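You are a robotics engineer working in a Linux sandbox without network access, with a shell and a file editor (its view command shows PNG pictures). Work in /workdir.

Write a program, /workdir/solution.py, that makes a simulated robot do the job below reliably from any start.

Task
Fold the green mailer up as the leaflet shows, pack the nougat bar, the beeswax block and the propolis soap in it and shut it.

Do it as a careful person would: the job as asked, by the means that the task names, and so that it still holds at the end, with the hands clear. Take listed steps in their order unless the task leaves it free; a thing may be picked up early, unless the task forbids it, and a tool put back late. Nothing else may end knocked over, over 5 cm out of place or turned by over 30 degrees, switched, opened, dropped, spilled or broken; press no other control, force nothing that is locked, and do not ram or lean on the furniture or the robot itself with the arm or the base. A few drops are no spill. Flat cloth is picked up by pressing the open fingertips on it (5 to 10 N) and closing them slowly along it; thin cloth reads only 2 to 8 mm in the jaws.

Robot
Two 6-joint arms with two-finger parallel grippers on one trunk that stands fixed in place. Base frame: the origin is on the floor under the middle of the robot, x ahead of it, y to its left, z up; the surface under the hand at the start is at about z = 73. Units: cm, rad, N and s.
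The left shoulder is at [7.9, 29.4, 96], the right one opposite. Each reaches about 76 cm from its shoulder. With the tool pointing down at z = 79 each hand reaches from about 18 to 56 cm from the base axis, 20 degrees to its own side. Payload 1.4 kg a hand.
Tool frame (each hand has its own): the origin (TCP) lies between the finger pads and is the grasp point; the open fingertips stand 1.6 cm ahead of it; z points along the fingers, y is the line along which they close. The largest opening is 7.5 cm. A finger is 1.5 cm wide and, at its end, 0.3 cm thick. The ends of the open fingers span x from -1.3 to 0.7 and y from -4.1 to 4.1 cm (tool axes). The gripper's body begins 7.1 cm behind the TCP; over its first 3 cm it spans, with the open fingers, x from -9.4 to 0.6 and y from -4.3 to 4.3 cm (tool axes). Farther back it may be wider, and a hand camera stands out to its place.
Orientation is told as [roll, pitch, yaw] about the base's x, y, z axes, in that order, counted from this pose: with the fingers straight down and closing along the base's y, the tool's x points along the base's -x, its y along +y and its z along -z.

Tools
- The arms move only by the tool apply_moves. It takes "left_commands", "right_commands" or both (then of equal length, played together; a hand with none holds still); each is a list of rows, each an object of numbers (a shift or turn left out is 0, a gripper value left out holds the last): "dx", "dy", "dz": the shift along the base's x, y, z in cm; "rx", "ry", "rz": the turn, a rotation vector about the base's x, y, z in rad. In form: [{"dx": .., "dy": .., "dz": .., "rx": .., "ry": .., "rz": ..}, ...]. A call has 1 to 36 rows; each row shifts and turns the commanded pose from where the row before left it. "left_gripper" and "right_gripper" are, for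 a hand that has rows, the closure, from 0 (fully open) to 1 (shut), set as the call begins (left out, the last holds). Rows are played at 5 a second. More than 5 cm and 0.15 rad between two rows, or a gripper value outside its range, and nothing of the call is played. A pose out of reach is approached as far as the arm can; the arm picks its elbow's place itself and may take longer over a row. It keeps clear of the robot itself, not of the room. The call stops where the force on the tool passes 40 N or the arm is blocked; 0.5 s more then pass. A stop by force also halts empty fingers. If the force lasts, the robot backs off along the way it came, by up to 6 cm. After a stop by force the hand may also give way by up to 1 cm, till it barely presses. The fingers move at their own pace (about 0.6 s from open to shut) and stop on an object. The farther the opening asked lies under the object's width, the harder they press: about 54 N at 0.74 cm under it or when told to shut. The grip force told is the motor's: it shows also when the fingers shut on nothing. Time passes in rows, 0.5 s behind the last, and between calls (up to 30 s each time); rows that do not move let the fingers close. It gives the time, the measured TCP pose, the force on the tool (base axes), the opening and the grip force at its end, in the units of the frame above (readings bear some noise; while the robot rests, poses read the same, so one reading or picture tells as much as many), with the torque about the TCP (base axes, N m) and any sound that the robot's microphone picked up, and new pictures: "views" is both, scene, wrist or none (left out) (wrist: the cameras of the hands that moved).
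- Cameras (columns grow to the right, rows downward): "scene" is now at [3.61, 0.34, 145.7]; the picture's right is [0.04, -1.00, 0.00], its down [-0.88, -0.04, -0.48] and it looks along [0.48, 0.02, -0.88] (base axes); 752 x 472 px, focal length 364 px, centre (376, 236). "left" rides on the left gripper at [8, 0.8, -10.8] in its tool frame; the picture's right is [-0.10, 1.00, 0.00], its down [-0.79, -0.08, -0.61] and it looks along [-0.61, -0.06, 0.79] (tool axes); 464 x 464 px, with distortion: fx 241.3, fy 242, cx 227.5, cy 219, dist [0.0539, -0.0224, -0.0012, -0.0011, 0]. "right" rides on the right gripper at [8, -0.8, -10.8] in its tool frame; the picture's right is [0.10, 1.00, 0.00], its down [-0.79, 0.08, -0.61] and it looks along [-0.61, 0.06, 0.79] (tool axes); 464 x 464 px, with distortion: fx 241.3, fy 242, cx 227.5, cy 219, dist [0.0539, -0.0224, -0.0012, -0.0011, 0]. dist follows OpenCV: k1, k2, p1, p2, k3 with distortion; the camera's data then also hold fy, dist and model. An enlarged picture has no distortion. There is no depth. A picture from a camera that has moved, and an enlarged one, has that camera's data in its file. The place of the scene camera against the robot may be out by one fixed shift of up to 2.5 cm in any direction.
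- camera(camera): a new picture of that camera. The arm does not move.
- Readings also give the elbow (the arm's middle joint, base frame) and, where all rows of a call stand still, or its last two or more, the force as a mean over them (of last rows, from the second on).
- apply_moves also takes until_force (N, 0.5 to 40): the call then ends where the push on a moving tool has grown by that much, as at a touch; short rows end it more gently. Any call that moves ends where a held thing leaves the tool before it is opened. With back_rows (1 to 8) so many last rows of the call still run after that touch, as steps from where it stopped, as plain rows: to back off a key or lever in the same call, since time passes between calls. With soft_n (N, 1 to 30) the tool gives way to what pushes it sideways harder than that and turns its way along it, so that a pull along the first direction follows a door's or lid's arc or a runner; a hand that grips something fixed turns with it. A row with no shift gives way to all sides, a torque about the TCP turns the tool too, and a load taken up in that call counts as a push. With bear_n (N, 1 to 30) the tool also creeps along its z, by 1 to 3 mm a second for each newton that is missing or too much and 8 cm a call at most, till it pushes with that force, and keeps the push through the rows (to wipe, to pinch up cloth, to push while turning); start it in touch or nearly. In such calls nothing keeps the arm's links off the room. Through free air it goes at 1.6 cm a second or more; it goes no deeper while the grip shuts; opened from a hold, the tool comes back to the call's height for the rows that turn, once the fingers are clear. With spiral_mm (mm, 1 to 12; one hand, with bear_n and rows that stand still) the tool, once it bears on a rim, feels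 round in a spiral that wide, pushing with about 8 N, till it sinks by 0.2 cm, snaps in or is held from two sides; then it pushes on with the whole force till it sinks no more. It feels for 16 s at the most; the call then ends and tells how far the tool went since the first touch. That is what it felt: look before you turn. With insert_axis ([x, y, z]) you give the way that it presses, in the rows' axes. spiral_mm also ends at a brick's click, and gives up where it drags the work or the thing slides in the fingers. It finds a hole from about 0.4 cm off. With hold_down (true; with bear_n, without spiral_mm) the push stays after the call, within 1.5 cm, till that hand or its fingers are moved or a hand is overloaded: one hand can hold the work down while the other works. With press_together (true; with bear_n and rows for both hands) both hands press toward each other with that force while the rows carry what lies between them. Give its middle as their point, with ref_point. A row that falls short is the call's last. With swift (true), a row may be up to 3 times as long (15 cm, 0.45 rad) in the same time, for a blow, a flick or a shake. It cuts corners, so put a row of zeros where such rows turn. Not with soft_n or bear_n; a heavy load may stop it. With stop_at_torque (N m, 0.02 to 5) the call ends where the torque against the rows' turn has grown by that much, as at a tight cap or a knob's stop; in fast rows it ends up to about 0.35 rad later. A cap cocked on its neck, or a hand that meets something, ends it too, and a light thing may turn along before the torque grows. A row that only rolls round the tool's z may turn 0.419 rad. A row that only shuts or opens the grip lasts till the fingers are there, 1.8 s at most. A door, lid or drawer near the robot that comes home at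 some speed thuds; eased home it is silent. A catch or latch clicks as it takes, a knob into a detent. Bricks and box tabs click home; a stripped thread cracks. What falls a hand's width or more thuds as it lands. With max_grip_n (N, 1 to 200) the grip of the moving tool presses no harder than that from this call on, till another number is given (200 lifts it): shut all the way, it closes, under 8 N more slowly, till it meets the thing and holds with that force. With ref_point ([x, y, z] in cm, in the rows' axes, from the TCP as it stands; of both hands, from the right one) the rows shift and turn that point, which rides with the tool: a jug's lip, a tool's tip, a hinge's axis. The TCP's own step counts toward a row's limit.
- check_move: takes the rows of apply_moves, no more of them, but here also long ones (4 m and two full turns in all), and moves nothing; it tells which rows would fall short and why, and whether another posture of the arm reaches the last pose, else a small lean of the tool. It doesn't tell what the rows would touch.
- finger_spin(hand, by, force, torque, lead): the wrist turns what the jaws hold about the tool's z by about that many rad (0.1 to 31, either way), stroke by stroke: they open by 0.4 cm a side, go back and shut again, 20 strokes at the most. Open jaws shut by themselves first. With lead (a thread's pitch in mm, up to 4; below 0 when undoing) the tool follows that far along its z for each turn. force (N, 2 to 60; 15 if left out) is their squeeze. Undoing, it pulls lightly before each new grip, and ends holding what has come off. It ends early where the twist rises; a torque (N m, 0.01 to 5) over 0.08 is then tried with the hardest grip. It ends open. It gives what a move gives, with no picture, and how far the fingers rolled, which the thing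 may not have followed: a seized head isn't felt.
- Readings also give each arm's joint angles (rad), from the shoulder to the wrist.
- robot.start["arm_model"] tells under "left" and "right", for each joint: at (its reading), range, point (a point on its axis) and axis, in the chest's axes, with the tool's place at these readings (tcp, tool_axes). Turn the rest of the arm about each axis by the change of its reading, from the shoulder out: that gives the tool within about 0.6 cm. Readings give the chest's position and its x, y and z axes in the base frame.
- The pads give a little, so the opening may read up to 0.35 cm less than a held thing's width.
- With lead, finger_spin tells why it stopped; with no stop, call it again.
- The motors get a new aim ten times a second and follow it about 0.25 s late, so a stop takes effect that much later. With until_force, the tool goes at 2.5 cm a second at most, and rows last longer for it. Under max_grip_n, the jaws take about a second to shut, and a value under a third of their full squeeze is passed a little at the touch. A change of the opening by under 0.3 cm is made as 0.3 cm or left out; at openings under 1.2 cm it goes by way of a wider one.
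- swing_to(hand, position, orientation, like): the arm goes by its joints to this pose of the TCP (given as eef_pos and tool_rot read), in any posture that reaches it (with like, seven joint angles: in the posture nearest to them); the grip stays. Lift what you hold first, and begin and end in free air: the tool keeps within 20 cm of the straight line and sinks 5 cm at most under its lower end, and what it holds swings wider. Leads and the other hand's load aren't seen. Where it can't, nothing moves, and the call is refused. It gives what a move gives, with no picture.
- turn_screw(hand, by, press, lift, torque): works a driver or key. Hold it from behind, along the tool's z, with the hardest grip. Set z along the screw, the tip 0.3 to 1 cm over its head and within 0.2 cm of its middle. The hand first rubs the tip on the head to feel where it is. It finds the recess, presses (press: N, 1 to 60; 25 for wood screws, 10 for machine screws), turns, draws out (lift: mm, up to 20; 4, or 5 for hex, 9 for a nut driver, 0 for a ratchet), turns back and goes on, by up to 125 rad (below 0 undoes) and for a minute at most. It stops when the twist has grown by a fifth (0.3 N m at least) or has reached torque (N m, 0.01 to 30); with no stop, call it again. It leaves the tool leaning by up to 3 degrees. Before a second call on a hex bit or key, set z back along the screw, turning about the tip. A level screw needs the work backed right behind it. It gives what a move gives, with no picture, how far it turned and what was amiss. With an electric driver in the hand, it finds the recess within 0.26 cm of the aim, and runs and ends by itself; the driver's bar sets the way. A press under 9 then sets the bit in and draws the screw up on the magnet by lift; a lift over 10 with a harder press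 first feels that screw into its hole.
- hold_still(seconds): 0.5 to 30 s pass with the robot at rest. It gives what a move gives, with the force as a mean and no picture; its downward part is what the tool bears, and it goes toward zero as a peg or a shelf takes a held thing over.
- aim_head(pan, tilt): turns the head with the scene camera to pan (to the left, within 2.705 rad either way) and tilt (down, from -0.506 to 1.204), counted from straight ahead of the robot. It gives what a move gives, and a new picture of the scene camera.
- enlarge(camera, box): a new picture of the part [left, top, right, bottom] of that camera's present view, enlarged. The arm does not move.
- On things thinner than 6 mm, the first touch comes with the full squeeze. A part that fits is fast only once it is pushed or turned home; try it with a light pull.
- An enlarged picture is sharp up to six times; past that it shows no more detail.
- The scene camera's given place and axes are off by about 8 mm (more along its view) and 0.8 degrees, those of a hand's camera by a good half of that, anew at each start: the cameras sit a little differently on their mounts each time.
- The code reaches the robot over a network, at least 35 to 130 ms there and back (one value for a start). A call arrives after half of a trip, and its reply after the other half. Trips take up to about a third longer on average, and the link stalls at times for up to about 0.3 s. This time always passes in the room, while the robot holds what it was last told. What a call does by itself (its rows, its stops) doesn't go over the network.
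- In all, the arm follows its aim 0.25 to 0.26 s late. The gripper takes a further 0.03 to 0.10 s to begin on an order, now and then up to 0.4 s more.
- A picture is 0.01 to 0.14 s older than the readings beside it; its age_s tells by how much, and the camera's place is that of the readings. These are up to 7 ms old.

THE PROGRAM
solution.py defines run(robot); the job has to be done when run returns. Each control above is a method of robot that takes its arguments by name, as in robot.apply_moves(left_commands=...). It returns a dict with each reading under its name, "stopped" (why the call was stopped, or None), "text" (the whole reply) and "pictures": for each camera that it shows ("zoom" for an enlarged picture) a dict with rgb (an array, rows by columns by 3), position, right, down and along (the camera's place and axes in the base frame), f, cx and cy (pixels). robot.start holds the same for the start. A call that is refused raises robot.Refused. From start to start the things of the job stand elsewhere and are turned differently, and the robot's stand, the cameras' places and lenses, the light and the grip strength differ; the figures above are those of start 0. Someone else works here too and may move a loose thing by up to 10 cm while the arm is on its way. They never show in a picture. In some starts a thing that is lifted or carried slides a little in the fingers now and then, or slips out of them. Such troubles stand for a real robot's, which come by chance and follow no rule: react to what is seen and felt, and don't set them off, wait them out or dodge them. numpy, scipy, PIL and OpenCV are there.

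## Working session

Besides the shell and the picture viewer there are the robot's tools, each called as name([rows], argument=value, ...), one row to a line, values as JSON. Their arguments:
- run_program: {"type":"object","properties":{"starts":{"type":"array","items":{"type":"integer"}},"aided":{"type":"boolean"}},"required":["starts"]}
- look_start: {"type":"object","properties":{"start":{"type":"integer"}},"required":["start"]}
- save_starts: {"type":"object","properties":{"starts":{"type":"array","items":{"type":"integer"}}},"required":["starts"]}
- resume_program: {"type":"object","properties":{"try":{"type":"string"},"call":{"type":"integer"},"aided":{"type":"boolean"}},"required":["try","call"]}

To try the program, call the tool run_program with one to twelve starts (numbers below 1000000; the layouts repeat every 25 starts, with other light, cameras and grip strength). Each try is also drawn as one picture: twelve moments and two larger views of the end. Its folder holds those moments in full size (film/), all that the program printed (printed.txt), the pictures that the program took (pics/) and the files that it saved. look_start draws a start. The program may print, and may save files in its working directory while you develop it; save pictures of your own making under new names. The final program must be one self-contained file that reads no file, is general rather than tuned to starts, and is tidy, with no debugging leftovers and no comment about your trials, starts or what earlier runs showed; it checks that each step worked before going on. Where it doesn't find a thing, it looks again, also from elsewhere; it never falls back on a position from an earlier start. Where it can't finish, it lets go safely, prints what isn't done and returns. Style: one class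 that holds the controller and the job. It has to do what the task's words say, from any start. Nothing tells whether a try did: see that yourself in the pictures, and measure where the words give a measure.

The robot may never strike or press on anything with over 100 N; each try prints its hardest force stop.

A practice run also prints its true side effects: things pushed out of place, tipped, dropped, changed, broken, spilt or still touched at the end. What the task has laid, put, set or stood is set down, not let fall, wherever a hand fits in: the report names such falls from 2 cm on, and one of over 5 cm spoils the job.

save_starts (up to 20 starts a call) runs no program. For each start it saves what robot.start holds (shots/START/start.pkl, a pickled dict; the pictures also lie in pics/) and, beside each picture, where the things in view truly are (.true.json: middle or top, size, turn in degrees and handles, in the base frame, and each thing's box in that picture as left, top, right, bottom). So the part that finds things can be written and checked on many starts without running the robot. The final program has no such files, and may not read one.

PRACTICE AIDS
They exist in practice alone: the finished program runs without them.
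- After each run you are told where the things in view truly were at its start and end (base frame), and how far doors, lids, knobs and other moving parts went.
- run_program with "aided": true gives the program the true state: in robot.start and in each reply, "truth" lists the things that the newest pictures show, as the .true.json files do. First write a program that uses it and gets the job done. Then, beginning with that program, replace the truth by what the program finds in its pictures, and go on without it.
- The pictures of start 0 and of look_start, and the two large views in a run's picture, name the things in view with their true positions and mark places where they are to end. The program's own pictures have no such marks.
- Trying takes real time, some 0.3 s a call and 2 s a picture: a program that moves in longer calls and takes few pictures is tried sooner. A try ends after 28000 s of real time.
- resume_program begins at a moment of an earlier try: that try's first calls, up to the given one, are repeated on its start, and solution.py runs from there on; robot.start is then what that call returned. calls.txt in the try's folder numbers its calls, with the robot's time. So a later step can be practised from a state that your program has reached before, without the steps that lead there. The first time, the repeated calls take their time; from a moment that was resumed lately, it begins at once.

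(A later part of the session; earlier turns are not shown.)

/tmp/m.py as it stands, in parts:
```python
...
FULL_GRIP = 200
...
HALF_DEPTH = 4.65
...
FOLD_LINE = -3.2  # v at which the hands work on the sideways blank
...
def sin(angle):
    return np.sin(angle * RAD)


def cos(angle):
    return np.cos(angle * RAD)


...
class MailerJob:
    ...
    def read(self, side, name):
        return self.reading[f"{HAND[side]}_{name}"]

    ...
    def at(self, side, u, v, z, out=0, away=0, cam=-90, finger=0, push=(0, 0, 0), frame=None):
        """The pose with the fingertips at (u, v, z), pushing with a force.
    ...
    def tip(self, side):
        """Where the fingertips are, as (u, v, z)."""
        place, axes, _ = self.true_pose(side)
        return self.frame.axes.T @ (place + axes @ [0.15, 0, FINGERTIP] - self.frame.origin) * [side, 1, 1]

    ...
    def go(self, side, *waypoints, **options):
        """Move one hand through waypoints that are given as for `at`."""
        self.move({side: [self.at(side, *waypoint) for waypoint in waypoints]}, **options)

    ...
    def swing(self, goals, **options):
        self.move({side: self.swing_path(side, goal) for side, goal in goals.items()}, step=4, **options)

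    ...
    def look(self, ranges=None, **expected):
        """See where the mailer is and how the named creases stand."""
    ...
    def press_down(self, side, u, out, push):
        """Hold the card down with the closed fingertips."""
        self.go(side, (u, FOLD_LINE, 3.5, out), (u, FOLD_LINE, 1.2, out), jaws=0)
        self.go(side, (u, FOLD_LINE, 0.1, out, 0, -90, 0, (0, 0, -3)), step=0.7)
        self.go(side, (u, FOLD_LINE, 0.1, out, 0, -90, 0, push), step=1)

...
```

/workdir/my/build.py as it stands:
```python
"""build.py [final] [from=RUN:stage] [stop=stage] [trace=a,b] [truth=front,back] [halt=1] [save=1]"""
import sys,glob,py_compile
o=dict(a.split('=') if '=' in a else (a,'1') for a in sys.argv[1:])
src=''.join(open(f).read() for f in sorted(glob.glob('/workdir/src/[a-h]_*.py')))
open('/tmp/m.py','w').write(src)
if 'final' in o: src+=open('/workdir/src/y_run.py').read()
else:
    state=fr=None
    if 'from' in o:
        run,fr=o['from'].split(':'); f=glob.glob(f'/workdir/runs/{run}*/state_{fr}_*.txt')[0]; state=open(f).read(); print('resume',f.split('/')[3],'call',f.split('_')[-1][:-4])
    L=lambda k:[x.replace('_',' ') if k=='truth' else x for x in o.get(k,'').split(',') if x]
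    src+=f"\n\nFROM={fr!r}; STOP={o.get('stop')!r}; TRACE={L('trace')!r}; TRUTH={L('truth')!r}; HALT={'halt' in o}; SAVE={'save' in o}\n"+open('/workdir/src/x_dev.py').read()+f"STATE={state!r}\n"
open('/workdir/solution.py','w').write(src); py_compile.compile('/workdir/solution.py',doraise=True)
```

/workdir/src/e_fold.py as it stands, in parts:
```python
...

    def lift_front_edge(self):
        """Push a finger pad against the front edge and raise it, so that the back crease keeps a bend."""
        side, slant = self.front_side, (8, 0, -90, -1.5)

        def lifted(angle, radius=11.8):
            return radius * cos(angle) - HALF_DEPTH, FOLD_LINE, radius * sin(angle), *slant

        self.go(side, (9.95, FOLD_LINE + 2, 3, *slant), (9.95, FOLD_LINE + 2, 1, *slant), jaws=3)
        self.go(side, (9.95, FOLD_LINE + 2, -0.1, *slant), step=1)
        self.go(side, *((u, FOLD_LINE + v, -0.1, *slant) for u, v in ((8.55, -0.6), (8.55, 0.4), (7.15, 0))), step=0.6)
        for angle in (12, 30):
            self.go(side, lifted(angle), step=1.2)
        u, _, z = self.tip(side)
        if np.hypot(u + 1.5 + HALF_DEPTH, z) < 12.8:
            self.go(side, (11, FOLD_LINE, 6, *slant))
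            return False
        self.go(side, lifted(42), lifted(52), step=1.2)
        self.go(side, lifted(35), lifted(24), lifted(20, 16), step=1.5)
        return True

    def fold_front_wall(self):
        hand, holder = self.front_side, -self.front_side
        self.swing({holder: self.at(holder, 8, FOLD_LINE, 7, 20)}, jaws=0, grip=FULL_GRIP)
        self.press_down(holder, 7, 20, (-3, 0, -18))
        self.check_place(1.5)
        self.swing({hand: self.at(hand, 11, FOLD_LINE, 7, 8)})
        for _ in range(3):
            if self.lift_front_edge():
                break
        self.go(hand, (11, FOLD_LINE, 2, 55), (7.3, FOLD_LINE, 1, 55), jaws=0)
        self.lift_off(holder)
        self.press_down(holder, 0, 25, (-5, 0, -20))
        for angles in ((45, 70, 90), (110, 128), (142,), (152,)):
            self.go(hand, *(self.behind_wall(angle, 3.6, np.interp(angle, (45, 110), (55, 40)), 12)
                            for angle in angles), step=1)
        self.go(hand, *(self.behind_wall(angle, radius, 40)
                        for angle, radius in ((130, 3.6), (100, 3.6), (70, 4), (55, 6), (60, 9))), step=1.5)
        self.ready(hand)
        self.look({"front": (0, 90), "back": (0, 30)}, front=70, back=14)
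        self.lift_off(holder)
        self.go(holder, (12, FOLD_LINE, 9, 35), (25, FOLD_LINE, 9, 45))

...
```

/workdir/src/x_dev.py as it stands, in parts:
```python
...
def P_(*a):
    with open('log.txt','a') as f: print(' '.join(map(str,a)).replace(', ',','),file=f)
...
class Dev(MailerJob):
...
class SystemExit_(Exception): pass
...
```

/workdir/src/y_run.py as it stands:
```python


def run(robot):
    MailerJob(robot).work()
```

```bash
cd /workdir && cut -c1-200 runs/082*/log.txt
```

```text
== lay_sideways call 64 t 0
  66 drag_blank:999 r[-1.3,-4.7,5.0] e[0.0,0.2,-0.0] F[-3,-3,1] w0.0 l[2.5,7.9,4.9] e[-0.1,-0.1,-0.1] F[5,1,1] w0.0
 L67 drag_blank:1000 [46.3,-4.7,-12.1] 0.99 d[0.7,-0.5,-0.1]
  68 drag_blank:1001 r[-1.2,-4.1,1.3] e[0.1,0.3,0.1] F[-1,-1,2] w0.0 l[2.5,8.3,1.3] e[-0.2,-0.1,0.1] F[1,-1,1] w0.0
  69 drag_blank:1002 r[-1.6,-4.7,0.0] e[-0.3,-0.2,-0.0] F[-4,-5,19] w0.0 l[2.9,8.5,0.2] e[0.2,0.0,0.1] F[1,3,16] w0.0
  70 drag_blank:1004 r[-9.1,-1.3,0.2] e[-0.1,0.3,0.1] F[5,-3,8] w0.0 l[12.2,10.8,0.1] e[-0.7,0.0,-0.0] F[-5,1,10] w0.0
  71 drag_blank:1007 r[-9.5,-1.3,0.2] e[-0.6,0.6,0.1] F[3,1,6] w0.0 l[13.0,10.8,0.0] e[-0.7,0.1,-0.1] F[-4,2,12] w0.0
  72 drag_blank:1007 r[-9.5,-1.4,0.2] e[-1.0,0.8,0.1] F[1,0,5] w0.0 l[12.9,10.8,0.1] e[-0.8,0.1,-0.0] F[-3,3,11] w0.0
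  74 drag_blank:1010 r[-4.6,-21.5,12.0] e[0.2,0.3,-0.0] F[-3,-1,0] w0.0 l[15.2,27.1,11.9] e[-0.1,-0.0,-0.1] F[4,-2,0] w0.0
 L75 drag_blank:1011 [39.7,-0.5,-2.7] 0.99 d[0.7,-0.5,-0.7]
  77 drag_blank:999 r[0.3,-6.3,5.0] e[0.1,0.2,-0.0] F[-4,-1,1] w0.0 l[-0.0,6.4,5.0] e[-0.2,-0.1,-0.0] F[4,2,1] w0.0
 L78 drag_blank:1000 [39.7,-0.5,-2.8] 0.99 d[0.7,-0.5,-0.8]
  79 drag_blank:1001 r[0.4,-6.3,1.2] e[0.2,0.2,0.0] F[-1,-1,2] w0.0 l[0.0,6.4,1.2] e[-0.1,-0.1,0.0] F[-1,-1,0] w0.0
  80 drag_blank:1002 r[0.0,-6.7,0.1] e[-0.1,-0.2,-0.0] F[2,-1,12] w0.0 l[0.2,6.7,0.1] e[0.1,0.1,0.0] F[0,2,14] w0.0
  81 drag_blank:1004 r[-0.3,-6.5,0.1] e[0.4,-0.4,-0.0] F[3,-6,12] w0.0 l[0.8,6.8,0.1] e[-0.9,-0.1,-0.0] F[-7,1,11] w0.0
  82 drag_blank:1007 r[-0.8,-6.2,0.1] e[0.4,-0.5,0.0] F[5,-6,14] w0.0 l[1.6,7.0,0.1] e[-1.0,-0.0,0.0] F[-7,2,10] w0.0
  83 drag_blank:1007 r[-0.8,-6.2,0.1] e[0.4,-0.6,-0.0] F[4,-8,14] w0.0 l[1.6,7.0,0.1] e[-1.1,0.1,-0.0] F[-7,2,12] w0.0
  85 drag_blank:1010 r[-1.4,-24.4,12.0] e[0.2,0.2,0.0] F[2,0,0] w0.0 l[3.8,25.3,11.8] e[-0.2,0.0,-0.2] F[3,0,0] w0.0
 L86 drag_blank:1011 [39.1,-0.1,-1.6] 0.99 d[0.8,-0.5,-0.6]
 L87 lay_sideways:1020 [39.1,-0.1,-1.6] 0.99 d[0.8,-0.5,-0.6]
== recalibrate call 87 t 108.2
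 L88 calibrate:775 [39.1,-0.1,-1.6] 0.99 d[0.8,-0.5,-0.6]
 L106 calibrate:787 [39.1,-0.1,-1.6] 0.99 d[0.8,-0.5,-0.6]
 cal 11 1.7s [-0.7,-0.5,-0.1,1.4,-0.1,-3.2] [-0.2,-0.3,-0.1,-4.4,-2.2,1.9] touch [0.06,0.15,0.1,0.09]
== fold_front call 106 t 127.5
  107 fold_front_wall:1066 l[8.0,-3.1,6.8] e[0.0,0.1,-0.2] F[1,-4,1] w0.0
 L111 fold_front_wall:1068 [39.0,-0.2,-1.7] 0.99 d[0.7,-0.6,-0.7]
  112 fold_front_wall:1069 r[10.8,-3.1,7.0] e[-0.2,0.1,0.0] F[2,-3,0] w0.0
  113 lift_front_edge:1051 r[8.3,-1.0,1.3] e[-0.2,0.1,0.1] F[0,0,1] w3.0
  114 lift_front_edge:1052 r[8.3,-1.1,0.2] e[-0.2,0.1,0.1] F[0,1,1] w3.0
  115 lift_front_edge:1053 r[7.6,-1.9,0.0] e[1.7,1.2,-0.1] F[9,4,8] w3.0
  116 lift_front_edge:1055 r[5.4,-3.0,2.4] e[0.0,0.2,-0.2] F[0,0,-2] w3.0
  117 lift_front_edge:1055 r[4.1,-3.0,5.9] e[-0.0,0.2,-0.2] F[0,0,-2] w3.0
  118 lift_front_edge:1058 r[9.4,-3.1,6.2] e[-0.1,0.1,0.0] F[-2,3,-2] w3.0
  119 lift_front_edge:1051 r[8.3,-1.0,1.3] e[-0.2,0.2,0.1] F[1,0,1] w3.0
  120 lift_front_edge:1052 r[8.3,-1.0,0.1] e[-0.2,0.2,0.0] F[-1,1,1] w3.0
  121 lift_front_edge:1053 r[7.6,-2.1,0.0] e[1.8,1.0,-0.1] F[10,2,7] w3.0
  122 lift_front_edge:1055 r[5.4,-3.0,2.5] e[0.0,0.2,-0.2] F[1,-1,0] w3.0
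  123 lift_front_edge:1055 r[4.1,-3.0,6.0] e[0.0,0.2,-0.1] F[-2,3,-3] w3.0
  124 lift_front_edge:1058 r[9.4,-3.0,6.2] e[-0.1,0.2,-0.0] F[-2,3,-1] w3.0
  125 lift_front_edge:1051 r[8.4,-1.1,1.3] e[-0.1,0.1,0.1] F[0,-1,2] w3.0
  126 lift_front_edge:1052 r[8.3,-1.1,0.2] e[-0.2,0.1,0.1] F[1,-1,1] w3.0
  127 lift_front_edge:1053 r[7.6,-1.9,-0.0] e[1.8,1.2,-0.1] F[10,3,7] w3.0
  128 lift_front_edge:1055 r[5.4,-3.0,2.5] e[-0.0,0.2,-0.2] F[0,0,-2] w3.0
  129 lift_front_edge:1055 r[4.1,-3.0,5.9] e[-0.0,0.2,-0.2] F[0,0,-1] w3.0
  130 lift_front_edge:1058 r[9.4,-3.1,6.2] e[-0.1,0.1,-0.0] F[-1,3,0] w3.0
  131 fold_front_wall:1073 r[7.1,-3.0,1.1] e[-0.2,0.2,0.1] F[-1,-1,-1] w0.0
  136 fold_front_wall:1077 r[4.2,-3.0,3.9] e[-0.6,0.2,0.2] F[1,0,-1] w0.0
  137 fold_front_wall:1077 r[2.2,-2.9,3.0] e[-0.4,0.2,-0.0] F[1,-4,2] w0.0
  138 fold_front_wall:1077 r[1.7,-3.0,2.2] e[-0.2,0.1,-0.2] F[2,-1,1] w0.0
  139 fold_front_wall:1077 r[1.3,-3.0,1.7] e[-0.2,0.2,-0.2] F[0,0,2] w0.0
  140 fold_front_wall:1079 r[9.2,-3.1,7.6] e[-0.1,0.1,-0.2] F[-1,0,-2] w0.0
  141 fold_front_wall:1081 r[24.7,-1.1,11.9] e[-0.2,0.1,-0.1] F[0,-2,-1] w0.0
 L142 fold_front_wall:1082 [39.0,-0.2,-1.6] 0.99 d[0.7,-0.5,-0.6] F=0/0 B=0/0
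  144 fold_front_wall:1084 l[25.0,-3.0,8.8] e[0.0,0.2,-0.2] F[-1,-3,1] w0.0
  145 fold_front_wall:1066 l[8.0,-3.1,6.8] e[0.1,0.1,-0.2] F[2,-4,1] w0.0
 L149 fold_front_wall:1068 [39.0,-0.2,-1.6] 0.99 d[0.7,-0.5,-0.6]
  150 fold_front_wall:1069 r[10.9,-3.1,7.0] e[-0.1,0.1,0.0] F[2,-4,1] w0.0
  151 lift_front_edge:1051 r[8.3,-1.1,1.2] e[-0.2,0.1,0.0] F[1,-1,1] w3.0
  152 lift_front_edge:1052 r[8.2,-1.1,0.1] e[-0.2,0.1,0.0] F[1,0,1] w3.0
  153 lift_front_edge:1053 r[7.6,-1.8,-0.0] e[1.7,1.3,-0.1] F[11,4,10] w3.0
  154 lift_front_edge:1055 r[5.4,-3.1,2.4] e[-0.0,0.1,-0.3] F[0,1,-2] w3.0
  155 lift_front_edge:1055 r[4.0,-3.0,5.9] e[-0.1,0.2,-0.2] F[-4,6,-1] w3.0
  156 lift_front_edge:1058 r[9.4,-3.1,6.1] e[-0.1,0.1,-0.1] F[-2,3,-2] w3.0
  157 lift_front_edge:1051 r[8.4,-1.0,1.2] e[-0.1,0.2,-0.0] F[0,0,1] w3.0
  158 lift_front_edge:1052 r[8.4,-1.0,0.1] e[-0.1,0.2,0.0] F[-1,-1,1] w3.0
  159 lift_front_edge:1053 r[7.6,-1.8,-0.0] e[1.8,1.3,-0.1] F[9,3,8] w3.0
  160 lift_front_edge:1055 r[5.4,-3.0,2.4] e[0.0,0.2,-0.2] F[-1,1,-1] w3.0
  161 lift_front_edge:1055 r[4.0,-3.0,5.9] e[-0.1,0.2,-0.2] F[2,0,0] w3.0
  162 lift_front_edge:1058 r[9.3,-3.2,6.1] e[-0.2,0.0,-0.1] F[-2,3,-1] w3.0
  163 lift_front_edge:1051 r[8.4,-1.0,1.2] e[-0.1,0.2,0.0] F[-1,1,1] w3.0
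  164 lift_front_edge:1052 r[8.4,-1.0,0.1] e[-0.1,0.2,-0.0] F[0,0,1] w3.0
  165 lift_front_edge:1053 r[7.6,-1.7,-0.0] e[1.8,1.4,-0.1] F[10,3,10] w3.0
  166 lift_front_edge:1055 r[5.5,-3.0,2.4] e[0.1,0.2,-0.2] F[0,0,-1] w3.0
  167 lift_front_edge:1055 r[4.1,-3.1,5.8] e[-0.0,0.1,-0.3] F[0,0,-2] w3.0
  168 lift_front_edge:1058 r[9.4,-3.1,6.1] e[-0.1,0.1,-0.1] F[-3,4,-1] w3.0
  169 fold_front_wall:1073 r[7.1,-3.1,1.0] e[-0.2,0.1,-0.0] F[0,-1,3] w0.0
  174 fold_front_wall:1077 r[4.2,-3.1,3.9] e[-0.6,0.1,0.2] F[-1,-1,-2] w0.0
  175 fold_front_wall:1077 r[2.2,-3.1,3.0] e[-0.3,0.1,-0.0] F[1,-1,0] w0.0
  176 fold_front_wall:1077 r[1.8,-3.0,2.2] e[-0.1,0.2,-0.3] F[1,-3,2] w0.0
  177 fold_front_wall:1077 r[1.4,-3.1,1.6] e[-0.2,0.1,-0.3] F[1,-2,1] w0.0
  178 fold_front_wall:1079 r[9.2,-3.2,7.5] e[-0.1,0.0,-0.3] F[0,1,-1] w0.0
  179 fold_front_wall:1081 r[24.6,-1.3,11.9] e[-0.2,0.0,-0.1] F[1,1,-1] w0.0
 L180 fold_front_wall:1082 [39.0,-0.3,-1.5] 0.99 d[0.7,-0.6,-0.5] F=0/0 B=0/0
  182 fold_front_wall:1084 l[25.0,-2.9,8.8] e[-0.0,0.3,-0.2] F[-1,-3,2] w0.0
  183 fold_front_wall:1066 l[8.0,-3.1,6.9] e[0.0,0.1,-0.1] F[1,-1,1] w0.0
 L187 fold_front_wall:1068 [39.0,-0.2,-1.5] 0.99 d[0.7,-0.5,-0.5]
  188 fold_front_wall:1069 r[10.8,-3.0,7.0] e[-0.2,0.2,-0.0] F[-2,1,0] w0.0
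  189 lift_front_edge:1051 r[8.3,-1.1,1.1] e[-0.2,0.1,-0.1] F[1,-2,1] w3.0
  190 lift_front_edge:1052 r[8.3,-1.1,0.0] e[-0.2,0.1,-0.1] F[2,-3,2] w3.0
  191 lift_front_edge:1053 r[7.5,-1.7,-0.0] e[1.7,1.4,-0.1] F[10,4,8] w3.0
  192 lift_front_edge:1055 r[5.5,-3.0,2.4] e[0.0,0.1,-0.3] F[1,-1,-1] w3.0
  193 lift_front_edge:1055 r[4.0,-3.1,5.9] e[-0.1,0.1,-0.2] F[0,0,-2] w3.0
  194 lift_front_edge:1058 r[9.4,-3.1,6.1] e[-0.1,0.1,-0.2] F[-2,4,-1] w3.0
  195 lift_front_edge:1051 r[8.3,-1.1,1.2] e[-0.2,0.1,-0.0] F[0,0,1] w3.0
  196 lift_front_edge:1052 r[8.3,-1.0,0.1] e[-0.2,0.2,-0.0] F[0,-1,1] w3.0
  197 lift_front_edge:1053 r[7.6,-1.7,-0.0] e[1.7,1.4,-0.1] F[10,4,10] w3.0
  198 lift_front_edge:1055 r[5.5,-2.9,2.4] e[0.1,0.2,-0.3] F[-1,0,-1] w3.0
  199 lift_front_edge:1055 r[4.1,-3.1,5.8] e[-0.0,0.1,-0.3] F[3,-2,-1] w3.0
  200 lift_front_edge:1058 r[9.5,-3.1,6.0] e[-0.1,0.1,-0.2] F[-3,2,0] w3.0
  201 lift_front_edge:1051 r[8.5,-1.0,1.1] e[-0.0,0.2,-0.1] F[-1,-1,1] w3.0
  202 lift_front_edge:1052 r[8.4,-1.0,0.0] e[-0.1,0.2,-0.1] F[-1,0,3] w3.0
  203 lift_front_edge:1053 r[7.6,-1.6,-0.0] e[1.7,1.4,-0.1] F[11,5,11] w3.0
  204 lift_front_edge:1055 r[5.5,-2.9,2.3] e[0.1,0.3,-0.3] F[-1,1,-4] w3.0
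  205 lift_front_edge:1055 r[4.0,-3.0,5.8] e[-0.1,0.2,-0.3] F[0,0,-1] w3.0
  206 lift_front_edge:1058 r[9.4,-3.1,6.0] e[-0.1,0.1,-0.2] F[-1,2,-1] w3.0
  207 fold_front_wall:1073 r[7.2,-3.0,1.0] e[-0.1,0.2,-0.0] F[0,-1,2] w0.0
  212 fold_front_wall:1077 r[4.3,-3.1,3.8] e[-0.5,0.1,0.1] F[0,1,-2] w0.0
  213 fold_front_wall:1077 r[2.1,-3.1,2.9] e[-0.4,0.1,-0.1] F[1,-1,1] w0.0
  214 fold_front_wall:1077 r[1.7,-3.0,2.1] e[-0.2,0.2,-0.3] F[0,0,1] w0.0
  215 fold_front_wall:1077 r[1.3,-3.0,1.5] e[-0.2,0.2,-0.4] F[1,-3,1] w0.0
  216 fold_front_wall:1079 r[9.1,-3.1,7.4] e[-0.2,0.1,-0.4] F[-1,1,-2] w0.0
  217 fold_front_wall:1081 r[24.5,-1.2,11.8] e[-0.3,0.2,-0.2] F[0,-4,-1] w0.0
 L218 fold_front_wall:1082 [39.0,-0.3,-1.4] 0.99 d[0.7,-0.6,-0.4] F=0/0 B=0/0
  220 fold_front_wall:1084 l[25.1,-2.9,8.7] e[0.1,0.3,-0.3] F[2,3,-1] w0.0
 LET GO 220 Failure('a step did not work after several tries')
d[0.7,-0.6,-0.4]
END 221 289.9 5
F=0 B=0 L=0 T=-0 Lfe=0 Lbe=0 Lo=0 Lw=0 Rfe=0 Rbe=0 Rw=0
```

```bash
cd /workdir && head -8 runs/038_start15/log.txt | cut -c1-170; echo; awk '/^def run/,0' runs/033_start10/solution.py | head -30; grep -n "def catch" -A8 runs/033_start10/solution.py | cut -c1-220; cut -c1-190 runs/033_start10/log.txt | head -24
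```

```text
[16.9] hold l:[7.24,-2.91,0.06] e[-0.2,-0.1,-0.0] F[-1,-2,17] w0.0  | M[0.0,0.0,0.2] 0 t0 
edge [9.14,-2.88,-0.03] e [1.8,-0.1,-0.0] F [9,-1,1] oth [7.2,-2.9,0.1] [3,-1,18] | M[0.0,0.0,0.2] 0 t0 F=1
12 [8.91,-2.9,2.37] e [1.9,-0.1,-0.2] F [6,2,-2] oth [7.2,-2.9,0.1] [2,-2,18] | M[0.0,0.0,0.9] 0 t9 B=9 F=3 Lo=1
30 [7.86,-2.96,5.81] e [2.1,-0.2,-0.2] F [8,1,0] oth [7.2,-2.9,0.1] [4,-2,18] | M[-0.3,-0.0,1.9] 0 t22 B=22 F=6 Lo=2
42 [6.75,-2.97,7.89] e [2.4,-0.2,-0.1] F [7,0,0] oth [7.2,-2.9,0.1] [3,-1,18] | M[-0.7,-0.1,2.6] 0 t32 B=32 F=6 Lo=2
52 [5.41,-3.04,9.55] e [2.6,-0.3,0.1] F [9,1,4] oth [7.2,-2.9,0.1] [2,-1,17] | M[-1.1,-0.0,3.2] 0 t41 B=40 F=6 Lo=2
rel [10.55,-2.95,5.62] e [0.2,-0.1,0.1] F [-2,3,0] oth [7.2,-2.9,0.1] [3,0,18] | M[-0.1,-0.1,1.3] 0 t14 B=14 F=1 Lo=2
under [7.36,-2.97,1.3] e [0.1,-0.2,0.3] F [1,0,2] oth [7.2,-2.9,0.1] [2,-2,17] | M[-0.1,-0.1,1.3] 0 t14 B=14 F=1 Lo=2

def run(robot):
    b=B(robot)
    def trial(sg,name,E,nn,o,over,top=1.6,pz=0.1,sl=2,more=0,**kw):
        b.frame(); h=HAND[sg]; E=np.array(E,float); nn=np.array(nn,float); t=np.array([-nn[1],nn[0]])
        def p(d,z,s=0): return (*(E+nn*d+t*s),z,*o)
        def m(): q=b.tip(h,*o[3:]); return f'({(q[:2]-E)@nn:.2f},{(q[:2]-E)@t:.1f},{q[2]:.2f}|{b.A(name):.1f},{b.A("back wall"):.1f})'
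        b.mv(sg,[p(0.4,2.0,sl),p(0.4,1.0,sl),p(0.4,pz,sl)],v=1,**{h+'_gripper':1-2*abs(o[3])/7.5}); L=''
        b.mv(sg,[p(-0.9,pz,-sl*.3),p(-0.9,pz,sl*.2),p(-over,pz)],v=0.6); L+=m()
        b.mv(sg,[p(-over-more,top)],**kw); L+=m()
        M=b.ang()[:22]
        a=b.A(name); b.mv(sg,[p(0.3,top),p(1.2,top+0.3)],v=1.5); P_(o[:3],over,kw,L,f'{b.A(name):.1f}',M); return b.A(name)>5
    b.go(left=b.T(-1,8,2,7,30,10,-45),right=b.T(1,8,-8,7,10))
    b.hold(-1,-2,7,35,0,p=1.2,cam=-45); b.mv(1,[(4,-10,4,0,-5,0,2)]); b.cam('scene')
    for k,(o,x) in enumerate((((0,-8,0),.15),((10,-6,20),.6),((0,-14,0),.15))):
        for over,v in ((1.5,.5),(2.2,.5),(1.5,2.5),(2.2,2.5)):
            if trial(1,'front wall',(3,-9.45),(0,-1),(*o,2,x),over,top=2.5,v=v): return
    b.unhold(-1); b.hold(-1,-1,2.5,35,10,p=1.2,cam=-30)
    for k,(o,x) in enumerate((((0,-8,0),.15),((10,-6,20),.6))):
        for over,top in ((1.5,2),(2.2,2),(1.5,4.5),(2.2,4.5)):
            if trial(1,'front wall',(3,-9.45),(0,-1),(*o,2,x),over,top=top,more=top*.3,n=1): return
[15.2] hold l:[-2.3,6.87,0.26] e[0.9,0.2,1.4] F[-5,3,16] w0.0  | M[0.0,0.0,0.2] 0 t0 
(0,-8,0) 1.5 {'v': 0.5} (-0.22,0.6,0.37|0.0,-0.0)(-0.88,0.0,2.65|1.3,0.0) 1.3 | M[0.0,0.0,0.2] 0 t
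(0,-8,0) 2.2 {'v': 0.5} (-0.32,0.8,0.41|1.3,-0.0)(-0.52,0.8,2.54|2.2,8.2) 1.0 | M[0.0,0.1,0.8] 0 t
(0,-8,0) 1.5 {'v': 2.5} (-0.26,0.7,0.40|0.9,0.0)(-0.41,0.7,2.48|2.1,7.7) 1.1 | M[0.0,0.1,0.8] 0 t
(0,-8,0) 2.2 {'v': 2.5} (-0.34,0.3,0.36|0.9,-0.0)(-0.50,0.3,2.50|2.1,7.8) 1.1 | M[0.0,0.1,0.8] 0 t
(10,-6,20) 1.5 {'v': 0.5} (-0.25,1.0,0.31|1.1,0.0)(-1.04,-0.1,2.53|1.3,0.0) 1.3 | M[0.1,-0.0,0.2] 0 
(10,-6,20) 2.2 {'v': 0.5} (-0.28,1.1,0.27|0.7,-0.0)(-0.47,0.9,2.35|1.9,7.2) 1.2 | M[0.0,0.1,0.7] 0 t
(10,-6,20) 1.5 {'v': 2.5} (-0.12,1.1,0.31|1.2,0.0)(-0.90,0.2,2.69|1.3,-0.0) 1.3 | M[0.0,0.0,0.2] 0 t
(10,-6,20) 2.2 {'v': 2.5} (-0.33,0.8,0.35|1.1,0.0)(-0.47,0.7,2.37|2.0,7.4) 1.2 | M[0.0,0.1,0.8] 0 t
(0,-14,0) 1.5 {'v': 0.5} (0.11,1.4,0.43|1.2,0.0)(-0.98,0.1,2.52|1.2,-0.0) 1.2 | M[0.0,0.0,0.2] -1 
(0,-14,0) 2.2 {'v': 0.5} (-0.34,0.9,0.45|1.2,0.2)(-0.46,0.9,2.42|2.0,7.6) 1.1 | M[0.0,0.0,0.8] 0 t
(0,-14,0) 1.5 {'v': 2.5} (-0.14,1.3,0.44|1.1,0.0)(-0.40,0.8,2.45|2.0,7.5) 1.1 | M[0.0,0.0,0.8] 0 t
(0,-14,0) 2.2 {'v': 2.5} (-0.22,1.0,0.39|1.1,0.0)(-0.45,0.9,2.31|1.8,7.1) 1.2 | M[0.0,0.0,0.7] 0 t
[100.8] hold l:[-1.13,2.43,0.25] e[0.7,0.1,1.4] F[-5,3,15] w0.0  | M[0.0,0.0,0.1] 0 t0 F=1
(0,-8,0) 1.5 {'n': 1} (-0.24,0.7,0.40|1.1,0.0)(-1.43,-0.1,1.99|0.1,0.1) 0.1 | M[0.0,0.0,0.1] 0 t
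(0,-8,0) 2.2 {'n': 1} (-0.34,0.7,0.38|-0.0,0.1)(-2.07,-0.0,2.14|0.0,0.1) 0.0 | M[0.0,0.0,0.1] 0 t
(0,-8,0) 1.5 {'n': 1} (-0.29,0.7,0.38|-0.0,0.1)(-2.48,-0.3,4.20|0.1,0.0) 0.1 | M[0.0,0.0,0.1] 0 t
[124.4]  r:[2.81,-4.76,3.23] e[0.0,0.0,0.0] F[-1,-1,-1] w4.0  <right hand o=row 1 (row 1: the arm would meet the other arm; short by 1.8 cm and 0.0 rad)> | M[0.1,0.1,0.1] 1 t0 
(0,-8,0) 2.2 {'n': 1} (-0.37,0.3,0.37|-0.0,0.0)(-2.70,-0.2,3.00|-0.0,0.1) -0.0 | M[0.1,0.1,0.1] 1 t
(10,-6,20) 1.5 {'n': 1} (-0.03,1.8,0.23|-0.0,0.1)(-1.87,0.2,1.63|1.4,0.1) 1.4 | M[0.0,0.0,0.1] 0 t
(10,-6,20) 2.2 {'n': 1} (-0.05,1.8,0.25|0.1,0.1)(-2.42,0.2,1.72|0.6,0.0) 0.6 | M[0.0,0.1,0.1] 0 t
(10,-6,20) 1.5 {'n': 1} (-0.01,1.7,0.27|0.6,0.0)(-2.75,0.0,4.46|0.7,0.0) 0.7 | M[0.0,0.0,0.1] 0 t
(10,-6,20) 2.2 {'n': 1} (-0.07,1.9,0.24|-0.0,0.0)(-3.42,-0.3,4.41|0.8,0.0) 0.8 | M[0.0,0.0,0.1] 0 t
```

```bash
cd /workdir && python - <<'E'
p='/workdir/my/build.py'; s=open(p).read()
s=s.replace("""f"STATE={state!r}\\n\"""","""(open('/workdir/my/exp.py').read() if 'exp' in o else '')+f"STATE={state!r}\\n\"""")
open(p,'w').write(s)
E
cat > my/exp.py <<'E'
def fold_front(s):
    side=s.front_side; holder=-side; V=FOLD_LINE
    s.swing({holder: s.at(holder, 8, V, 7, 20)}, jaws=0, grip=FULL_GRIP); s.press_down(holder, 7, 20, (-3, 0, -18)); s.look(); s.swing({side: s.at(side, 11, V, 4, 8)},jaws=3)
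    def trial(kind,du,dz,lean,F=8):
        def w(u,v,z,f=0,fz=0): return (u+du,V+v,z+dz,lean,0,-90,-1.5,(-f,0,fz))
        s.go(side,w(10.1,1,1.5)); s.go(side,w(10.1,1,.8),w(10.1,1,-.1),step=.6)
        if kind=='pos':
            s.go(side,w(8.55,-.6,-.1),w(8.55,.4,-.1),w(7.15,0,-.1),step=.6); a=s.tip(side),s.read(side,'contact_force')[2]
            s.go(side,w(7.15,0,.9),rows=10); s.go(side,w(6.9,0,2.4),step=.6)
        else:
            s.go(side,w(9.4,-.6,-.1,F/3),w(9.4,.4,-.1,F*.7),w(9.4,0,-.1,F),step=.6); a=s.tip(side),s.read(side,'contact_force')[2]
            s.go(side,w(9.4,0,.7,F),rows=8); s.go(side,w(9.2,0,2.4,F),step=.6)
        t=s.tip(side); r=np.hypot(t[0]+1.5+4.65,t[2])
        s.go(side,w(11,0,2.6),step=1.5)
        return f"{'Y' if r>13.1+du/2 else '-'}{r:.1f}({a[0][0]+1.5:.1f},{a[1]:.0f})"
    for kind,lean in (('pos',8),('ff',8),('ff',3),('ff',14)):
        P_(kind,lean,*(trial(kind,du,dz,lean) for du,dz in ((0,0),(.3,0),(-.3,0),(0,.2),(0,-.2),(.3,-.3))))
    s.look({'back':(0,30)}); raise SystemExit_()
Dev.fold_front=fold_front
E
python my/build.py halt exp from=082:fold_front
```

```text
resume 082_start40 call 106
```

resume_program(try="082_start40", call=106)

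```text
start 40: the program ran to its end; ended at 358 s after 151 calls; force stops 0; side effects: parcel back is still touched; picture: runs/083_start40/film.png
truly, at the start (base frame, cm): green mailer middle [45.6, -4.2, 73.1], turned -12.0 degrees; nougat bar middle [41.9, 25.3, 73.8], turned 0.0 degrees; green mailer inside top [45.6, -3.8, 73.3], turned -12.0 degrees; beeswax block middle [56.5, 21.8, 73.8], turned 171.0 degrees; propolis soap middle [33.4, -20.3, 73.9], turned -162.0 degrees; green mailer left front ear middle [34.4, -8.9, 73.1], turned to -0.0 degrees (shut 90.0, open 0.0); green mailer left inner wall middle [29.7, -0.9, 73.1], turned to 0.0 degrees (shut 90.0, open 0.0); green mailer left wall top middle [32.3, -1.5, 73.1], turned to -0.0 degrees (shut 90.0, open 0.0); green mailer left outer wall middle [35.0, -2.0, 73.1], turned to -0.0 degrees (shut 90.0, open 0.0); green mailer left back ear middle [37.2, 4.6, 73.1], turned to 0.0 degrees (shut 90.0, open 0.0); green mailer front wall middle [44.1, -11.0, 73.1], turned to 0.0 degrees (shut 90.0, open 0.0); green mailer back wall middle [47.0, 2.8, 73.1], turned to -0.0 degrees (shut 90.0, open 0.0); green mailer left lid wing middle [39.7, 11.4, 73.1], turned to 0.0 degrees (shut 90.0, open 0.0); green mailer right front ear middle [53.9, -12.9, 73.1], turned to -0.0 degrees (shut 90.0, open 0.0); green mailer lid middle [48.4, 9.5, 73.1], turned to -0.0 degrees (shut 90.0, open 0.0); green mailer right outer wall middle [56.1, -6.3, 73.1], turned to -0.0 degrees (shut 90.0, open 0.0)
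truly, at the end (base frame, cm): green mailer middle [38.3, 0.2, 73.2], turned -1.0 degrees; nougat bar middle [39.2, 37.4, 73.8], turned -15.0 degrees; green mailer inside top [38.3, 0.6, 73.3], turned -1.0 degrees; propolis soap middle [39.5, -36.2, 73.9], turned -164.0 degrees; green mailer back wall middle [38.5, 7.2, 73.1], turned to 0.0 degrees (shut 90.0, open 0.0); green mailer front wall middle [38.2, -6.9, 73.2], turned to 1.1 degrees (shut 90.0, open 0.0); green mailer lid middle [38.6, 14.1, 73.2], turned to 0.1 degrees (shut 90.0, open 0.0); green mailer left back ear middle [28.5, 7.3, 73.2], turned to 0.1 degrees (shut 90.0, open 0.0); green mailer left front ear middle [28.2, -6.5, 73.2], turned to 0.0 degrees (shut 90.0, open 0.0); green mailer left lid wing middle [29.7, 14.4, 73.2], turned to 0.1 degrees (shut 90.0, open 0.0); green mailer left outer wall middle [27.6, 0.4, 73.2], turned to 0.8 degrees (shut 90.0, open 0.0); green mailer right back ear middle [48.4, 6.9, 73.2], turned to 0.1 degrees (shut 90.0, open 0.0); green mailer tuck flap middle [38.8, 20.6, 73.2], turned to -0.0 degrees (shut 90.0, open 0.0); green mailer left wall top middle [24.8, 0.4, 73.2], turned to -0.0 degrees (shut 90.0, open 0.0); green mailer right lid wing middle [47.5, 14.0, 73.2], turned to 0.1 degrees (shut 90.0, open 0.0); green mailer right front ear middle [48.1, -6.9, 73.2], turned to 0.0 degrees (shut 90.0, open 0.0)
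truly, parts that move: green mailer left front ear turns from 90 (shut) to 0 (open) degrees: -0 at the start, -0 to -0 on the way, 0 at the end; green mailer left inner wall turns from 90 (shut) to 0 (open) degrees: 0 at the start, 0 to 0 on the way, -0 at the end; green mailer left wall top turns from 90 (shut) to 0 (open) degrees: -0 at the start, -0 to -0 on the way, -0 at the end; green mailer left outer wall turns from 90 (shut) to 0 (open) degrees: -0 at the start, -0 to 1.6 on the way, 0.8 at the end; green mailer left back ear turns from 90 (shut) to 0 (open) degrees: 0 at the start, 0 to 0.1 on the way, 0.1 at the end; green mailer front wall turns from 90 (shut) to 0 (open) degrees: 0 at the start, -0.1 to 3.4 on the way, 1.1 at the end; green mailer back wall turns from 90 (shut) to 0 (open) degrees: -0 at the start, -0 to 9.4 on the way, 0 at the end; green mailer left lid wing turns from 90 (shut) to 0 (open) degrees: 0 at the start, 0 to 0.1 on the way, 0.1 at the end
```

```bash
cd /workdir && cut -c1-200 runs/083*/log.txt | head -20
```

```text
== fold_front call 106 t 0
 L111 fold_front:1656 [39.0,-0.1,-1.7] 0.99 
pos 8 Y13.7(9.1,6) Y13.8(9.1,5) -11.5(9.1,8) Y13.8(9.1,0) -11.7(9.2,10) -12.0(9.9,12)
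ff 8 Y13.7(9.1,0) Y13.8(9.1,1) Y13.7(9.0,-2) Y13.8(9.1,-1) Y13.8(9.1,4) Y13.8(9.1,7)
ff 3 -11.1(9.1,2) -11.3(9.1,2) -10.6(6.5,1) -10.9(6.2,-0) -10.9(9.1,7) -11.2(9.2,10)
ff 14 Y13.8(9.1,4) Y13.9(9.2,1) -11.1(6.5,1) -11.4(6.5,-1) Y13.8(9.2,7) Y13.9(9.2,8)
 L257 fold_front:1671 [39.0,-0.4,-1.7] 0.99 B=0
END 257 358.4 5
```

```bash
cd /workdir && python - <<'E'
p='/workdir/my/exp.py'; s=open(p).read()
s=s.replace("""for kind,lean in (('pos',8),('ff',8),('ff',3),('ff',14)):
        P_(kind,lean,*(trial(kind,du,dz,lean) for du,dz in ((0,0),(.3,0),(-.3,0),(0,.2),(0,-.2),(.3,-.3))))""",
"""for kind,lean,F in (('ff',6,8),('ff',10.5,8),('ff',10.5,5),('ff',10.5,11)):
        P_(kind,lean,F,*(trial(kind,du,dz,lean,F) for du,dz in ((0,-.1),(.5,-.1),(-.5,-.1),(0,.15),(0,-.45),(-.3,.1))))""")
open(p,'w').write(s)
E
python my/build.py halt exp from=082:fold_front
```

```text
resume 082_start40 call 106
```

resume_program(try="082_start40", call=106)

```text
start 40: the program ran to its end; ended at 358 s after 151 calls; force stops 0; side effects: parcel back is still touched; picture: runs/084_start40/film.png
truly, at the start (base frame, cm): green mailer middle [45.6, -4.2, 73.1], turned -12.0 degrees; nougat bar middle [41.9, 25.3, 73.8], turned 0.0 degrees; green mailer inside top [45.6, -3.8, 73.3], turned -12.0 degrees; beeswax block middle [56.5, 21.8, 73.8], turned 171.0 degrees; propolis soap middle [33.4, -20.3, 73.9], turned -162.0 degrees; green mailer left front ear middle [34.4, -8.9, 73.1], turned to -0.0 degrees (shut 90.0, open 0.0); green mailer left inner wall middle [29.7, -0.9, 73.1], turned to 0.0 degrees (shut 90.0, open 0.0); green mailer left wall top middle [32.3, -1.5, 73.1], turned to -0.0 degrees (shut 90.0, open 0.0); green mailer left outer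 wall middle [35.0, -2.0, 73.1], turned to -0.0 degrees (shut 90.0, open 0.0); green mailer left back ear middle [37.2, 4.6, 73.1], turned to 0.0 degrees (shut 90.0, open 0.0); green mailer front wall middle [44.1, -11.0, 73.1], turned to 0.0 degrees (shut 90.0, open 0.0); green mailer back wall middle [47.0, 2.8, 73.1], turned to -0.0 degrees (shut 90.0, open 0.0); green mailer left lid wing middle [39.7, 11.4, 73.1], turned to 0.0 degrees (shut 90.0, open 0.0); green mailer right front ear middle [53.9, -12.9, 73.1], turned to -0.0 degrees (shut 90.0, open 0.0); green mailer lid middle [48.4, 9.5, 73.1], turned to -0.0 degrees (shut 90.0, open 0.0); green mailer right outer wall middle [56.1, -6.3, 73.1], turned to -0.0 degrees (shut 90.0, open 0.0)
truly, at the end (base frame, cm): green mailer middle [38.3, 0.1, 73.2], turned -1.0 degrees; nougat bar middle [39.2, 37.4, 73.8], turned -15.0 degrees; green mailer inside top [38.3, 0.5, 73.3], turned -1.0 degrees; propolis soap middle [39.5, -36.2, 73.9], turned -164.0 degrees; green mailer back wall middle [38.5, 7.2, 73.1], turned to -0.0 degrees (shut 90.0, open 0.0); green mailer front wall middle [38.1, -6.9, 73.2], turned to -0.0 degrees (shut 90.0, open 0.0); green mailer lid middle [38.6, 14.1, 73.2], turned to 0.1 degrees (shut 90.0, open 0.0); green mailer left back ear middle [28.5, 7.3, 73.2], turned to 0.1 degrees (shut 90.0, open 0.0); green mailer left lid wing middle [29.7, 14.3, 73.2], turned to 0.1 degrees (shut 90.0, open 0.0); green mailer left front ear middle [28.2, -6.5, 73.2], turned to 0.0 degrees (shut 90.0, open 0.0); green mailer left outer wall middle [27.6, 0.4, 73.2], turned to 0.8 degrees (shut 90.0, open 0.0); green mailer right back ear middle [48.4, 6.8, 73.2], turned to 0.1 degrees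 (shut 90.0, open 0.0); green mailer tuck flap middle [38.8, 20.6, 73.2], turned to -0.0 degrees (shut 90.0, open 0.0); green mailer left wall top middle [24.8, 0.4, 73.2], turned to -0.0 degrees (shut 90.0, open 0.0); green mailer right lid wing middle [47.5, 13.9, 73.2], turned to 0.1 degrees (shut 90.0, open 0.0); green mailer right front ear middle [48.1, -7.0, 73.2], turned to 0.0 degrees (shut 90.0, open 0.0)
truly, parts that move: green mailer left front ear turns from 90 (shut) to 0 (open) degrees: -0 at the start, -0 to -0 on the way, 0 at the end; green mailer left inner wall turns from 90 (shut) to 0 (open) degrees: 0 at the start, 0 to 0 on the way, -0 at the end; green mailer left wall top turns from 90 (shut) to 0 (open) degrees: -0 at the start, -0 to -0 on the way, -0 at the end; green mailer left outer wall turns from 90 (shut) to 0 (open) degrees: -0 at the start, -0 to 1.5 on the way, 0.8 at the end; green mailer left back ear turns from 90 (shut) to 0 (open) degrees: 0 at the start, 0 to 0.1 on the way, 0.1 at the end; green mailer front wall turns from 90 (shut) to 0 (open) degrees: 0 at the start, -0.1 to 3.3 on the way, -0 at the end; green mailer back wall turns from 90 (shut) to 0 (open) degrees: -0 at the start, -0 to 9 on the way, -0 at the end; green mailer left lid wing turns from 90 (shut) to 0 (open) degrees: 0 at the start, 0 to 0.1 on the way, 0.1 at the end
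```

```bash
cd /workdir && cut -c1-200 runs/084*/log.txt | head -20
```

```text
== fold_front call 106 t 0
 L111 fold_front:1656 [39.0,-0.2,-1.7] 0.99 
ff 6 8 Y13.7(9.0,2) Y13.7(9.1,2) -10.8(8.9,9) Y13.7(9.0,-2) Y13.7(9.1,10) Y13.7(9.0,1)
ff 10.5 8 Y13.8(9.1,6) Y13.9(9.1,5) -11.0(9.0,9) Y13.8(9.1,-1) Y13.8(9.4,11) Y13.8(9.1,0)
ff 10.5 5 Y13.9(9.2,4) Y14.0(9.3,-1) -11.9(9.1,7) -12.6(9.3,-0) Y13.9(9.6,10) Y14.0(9.2,-1)
ff 10.5 11 Y13.8(9.1,1) Y13.9(9.1,1) -10.0(4.8,-3) -10.6(5.5,-1) Y13.8(9.1,8) -10.2(5.1,0)
 L257 fold_front:1671 [39.0,-0.4,-1.8] 0.99 B=0
END 257 357.6 5
```

```bash
cd /workdir && python - <<'E'
p='/workdir/src/e_fold.py'; s=open(p).read()
a=s.index("    def lift_front_edge(self):"); b=s.index("    def fold_front_wall(self):")
s=s[:a]+'''    def lift_front_edge(self, depth):
        """Push a finger pad against the front edge and raise it, so that the back crease keeps a bend."""
        side = self.front_side

        def pad(u, v, z, force=0.0, angle=0):
            return u, FOLD_LINE + v, z, 8.5, 0, -90, -1.5, (-force * cos(angle), 0, -force * sin(angle))

        def lifted(angle, force=7.5, radius=14.05):
            return pad(radius * cos(angle) - HALF_DEPTH, 0, radius * sin(angle), force, angle * 0.6)

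        self.go(side, pad(10.3, 1, 3), pad(10.3, 1, 1.4), jaws=3)
        self.go(side, pad(10.3, 1, -depth), pad(9.4, -0.6, -depth, 2.5), pad(9.4, 0.4, -depth, 5),
                pad(9.4, 0, -depth, 7.5), step=0.6)
        self.go(side, pad(9.4, 0, 0.7, 7.5), rows=8)
        self.go(side, lifted(10), step=0.6)
        self.go(side, lifted(20), lifted(32), lifted(44), step=1.2)
        u, _, z = self.tip(side)
        if np.hypot(u + 1.5 + HALF_DEPTH, z) < 13:
            self.go(side, pad(11, 0, 8))
            return False
        self.go(side, lifted(30), lifted(20, 5), lifted(18, 0, 16.5), step=1.5)
        return True

'''+s[b:]
s=s.replace('''        for _ in range(3):
            if self.lift_front_edge():
                break''','''        for depth in (0.2, 0.4, 0.05):
            if self.lift_front_edge(depth):
                break''')
s=s.replace("self.at(hand, 11, FOLD_LINE, 7, 8)","self.at(hand, 11, FOLD_LINE, 6, 8)")
open(p,'w').write(s)
E
python my/build.py halt save from=082:fold_front
```

```text
resume 082_start40 call 106
```

resume_program(try="082_start40", call=106, aided=true)

```text
start 40: the program ran to its end; ended at 271 s after 89 calls; force stops 0; side effects: parcel front is still touched; picture: runs/085_start40/film.png
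truly, at the start (base frame, cm): green mailer middle [45.6, -4.2, 73.1], turned -12.0 degrees; nougat bar middle [41.9, 25.3, 73.8], turned 0.0 degrees; green mailer inside top [45.6, -3.8, 73.3], turned -12.0 degrees; beeswax block middle [56.5, 21.8, 73.8], turned 171.0 degrees; propolis soap middle [33.4, -20.3, 73.9], turned -162.0 degrees; green mailer left front ear middle [34.4, -8.9, 73.1], turned to -0.0 degrees (shut 90.0, open 0.0); green mailer left inner wall middle [29.7, -0.9, 73.1], turned to 0.0 degrees (shut 90.0, open 0.0); green mailer left wall top middle [32.3, -1.5, 73.1], turned to -0.0 degrees (shut 90.0, open 0.0); green mailer left outer wall middle [35.0, -2.0, 73.1], turned to -0.0 degrees (shut 90.0, open 0.0); green mailer left back ear middle [37.2, 4.6, 73.1], turned to 0.0 degrees (shut 90.0, open 0.0); green mailer front wall middle [44.1, -11.0, 73.1], turned to 0.0 degrees (shut 90.0, open 0.0); green mailer back wall middle [47.0, 2.8, 73.1], turned to -0.0 degrees (shut 90.0, open 0.0); green mailer left lid wing middle [39.7, 11.4, 73.1], turned to 0.0 degrees (shut 90.0, open 0.0); green mailer right front ear middle [53.9, -12.9, 73.1], turned to -0.0 degrees (shut 90.0, open 0.0); green mailer lid middle [48.4, 9.5, 73.1], turned to -0.0 degrees (shut 90.0, open 0.0); green mailer right outer wall middle [56.1, -6.3, 73.1], turned to -0.0 degrees (shut 90.0, open 0.0)
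truly, at the end (base frame, cm): green mailer middle [38.2, 0.7, 73.2], turned -89.0 degrees; nougat bar middle [39.2, 37.4, 73.8], turned -15.0 degrees; green mailer inside top [38.6, 0.7, 73.3], turned -89.0 degrees; beeswax block middle [39.2, 49.3, 73.8], turned 165.0 degrees; propolis soap middle [39.5, -36.2, 73.9], turned -164.0 degrees; green mailer front wall middle [32.9, 0.6, 75.4], turned to 74.9 degrees (shut 90.0, open 0.0); green mailer left front ear middle [32.7, 10.6, 75.3], turned to -3.8 degrees (shut 90.0, open 0.0); green mailer left outer wall middle [38.0, 11.4, 73.2], turned to 0.5 degrees (shut 90.0, open 0.0); green mailer right inner wall middle [38.4, -15.5, 73.2], turned to -0.0 degrees (shut 90.0, open 0.0); green mailer left wall top middle [38.0, 14.2, 73.2], turned to -0.0 degrees (shut 90.0, open 0.0); green mailer right wall top middle [38.4, -12.8, 73.2], turned to -0.0 degrees (shut 90.0, open 0.0); green mailer back wall middle [44.1, 0.8, 75.2], turned to 58.0 degrees (shut 90.0, open 0.0); green mailer left back ear middle [43.9, 10.7, 75.0], turned to -0.9 degrees (shut 90.0, open 0.0); green mailer right front ear middle [34.9, -7.8, 75.8], turned to 78.3 degrees (shut 90.0, open 0.0); green mailer left inner wall middle [37.9, 16.8, 73.2], turned to -0.0 degrees (shut 90.0, open 0.0); green mailer right outer wall middle [38.3, -10.1, 73.2], turned to 0.2 degrees (shut 90.0, open 0.0)
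truly, parts that move: green mailer left front ear turns from 90 (shut) to 0 (open) degrees: -0 at the start, -14.9 to -0 on the way, -3.8 at the end; green mailer left inner wall turns from 90 (shut) to 0 (open) degrees: 0 at the start, 0 to 0 on the way, -0 at the end; green mailer left wall top turns from 90 (shut) to 0 (open) degrees: -0 at the start, -0 to -0 on the way, -0 at the end; green mailer left outer wall turns from 90 (shut) to 0 (open) degrees: -0 at the start, -0 to 3.6 on the way, 0.5 at the end; green mailer left back ear turns from 90 (shut) to 0 (open) degrees: 0 at the start, -5.9 to 0.2 on the way, -0.9 at the end; green mailer front wall turns from 90 (shut) to 0 (open) degrees: 0 at the start, 0 to 142.4 on the way, 74.9 at the end; green mailer back wall turns from 90 (shut) to 0 (open) degrees: -0 at the start, -0 to 138.3 on the way, 58 at the end; green mailer left lid wing turns from 90 (shut) to 0 (open) degrees: 0 at the start, 0 to 0.2 on the way, 0.2 at the end
stopped: the right ears do not stay in; not done: fold the mailer, pack the nougat bar, pack the beeswax block, pack the propolis soap, shut the mailer
```

```bash
cd /workdir && cut -c1-200 runs/085*/log.txt | head -60
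```

```text
== fold_front call 106 t 0
 L111 fold_front_wall:1071 [39.0,-0.2,-1.7] 0.99 d[0.7,-0.6,-0.7]
 L130 fold_front_wall:1085 [39.0,-0.2,-1.6] 0.99 d[0.7,-0.5,-0.6] F=73/73 B=15/15
== fold_back call 132 t 167.8
 L138 fold_back_wall:1095 [39.0,-0.2,-1.6] 0.99 d[0.7,-0.5,-0.6] B=15/15
 L148 fold_back_wall:1106 [39.0,-0.2,-1.6] 0.99 d[0.7,-0.5,-0.6] F=73/73 B=66/66 L=-15/-16
== face_front call 148 t 191.2
 L156 turn_box:1135 [38.5,0.6,-54.3] 0.99 d[0.8,-0.4,-0.3]
 L164 turn_box:1135 [38.8,-0.1,-89.6] 0.98 d[0.8,-0.5,-0.6]
 L166 face_front:1141 [38.8,-0.1,-89.9] 0.99 d[0.8,-0.5,-0.9]
== fold_ears_and_sides call 166 t 223.3
 L171 take_front_wall:1156 [38.8,-0.2,-89.8] 0.99 d[0.7,-0.6,0.2] t1
 L181 fold_ears:1185 [38.9,0.2,-89.4] 0.99 d[0.7,-0.5,-0.4] B=57/58 Rfe=-0/73
 L187 fold_ears:1185 [38.9,0.1,-89.5] 0.99 d[0.7,-0.6,-0.5] B=57/58 Rfe=-0/76
 L193 fold_ears:1185 [38.9,0.1,-89.5] 0.99 d[0.7,-0.6,-0.5] B=57/58 Rfe=-0/78
 LET GO 193 Failure('the right ears do not stay in')
d[0.7,-0.6,-0.5] Rfe(-0/78)
END 194 270.1 5
F=75 B=58 Lfe=-4 Lbe=-1 Lo=0 Lt=-0 Li=-0 Rfe=78 Ro=0 Rt=-0 Ri=-0
```

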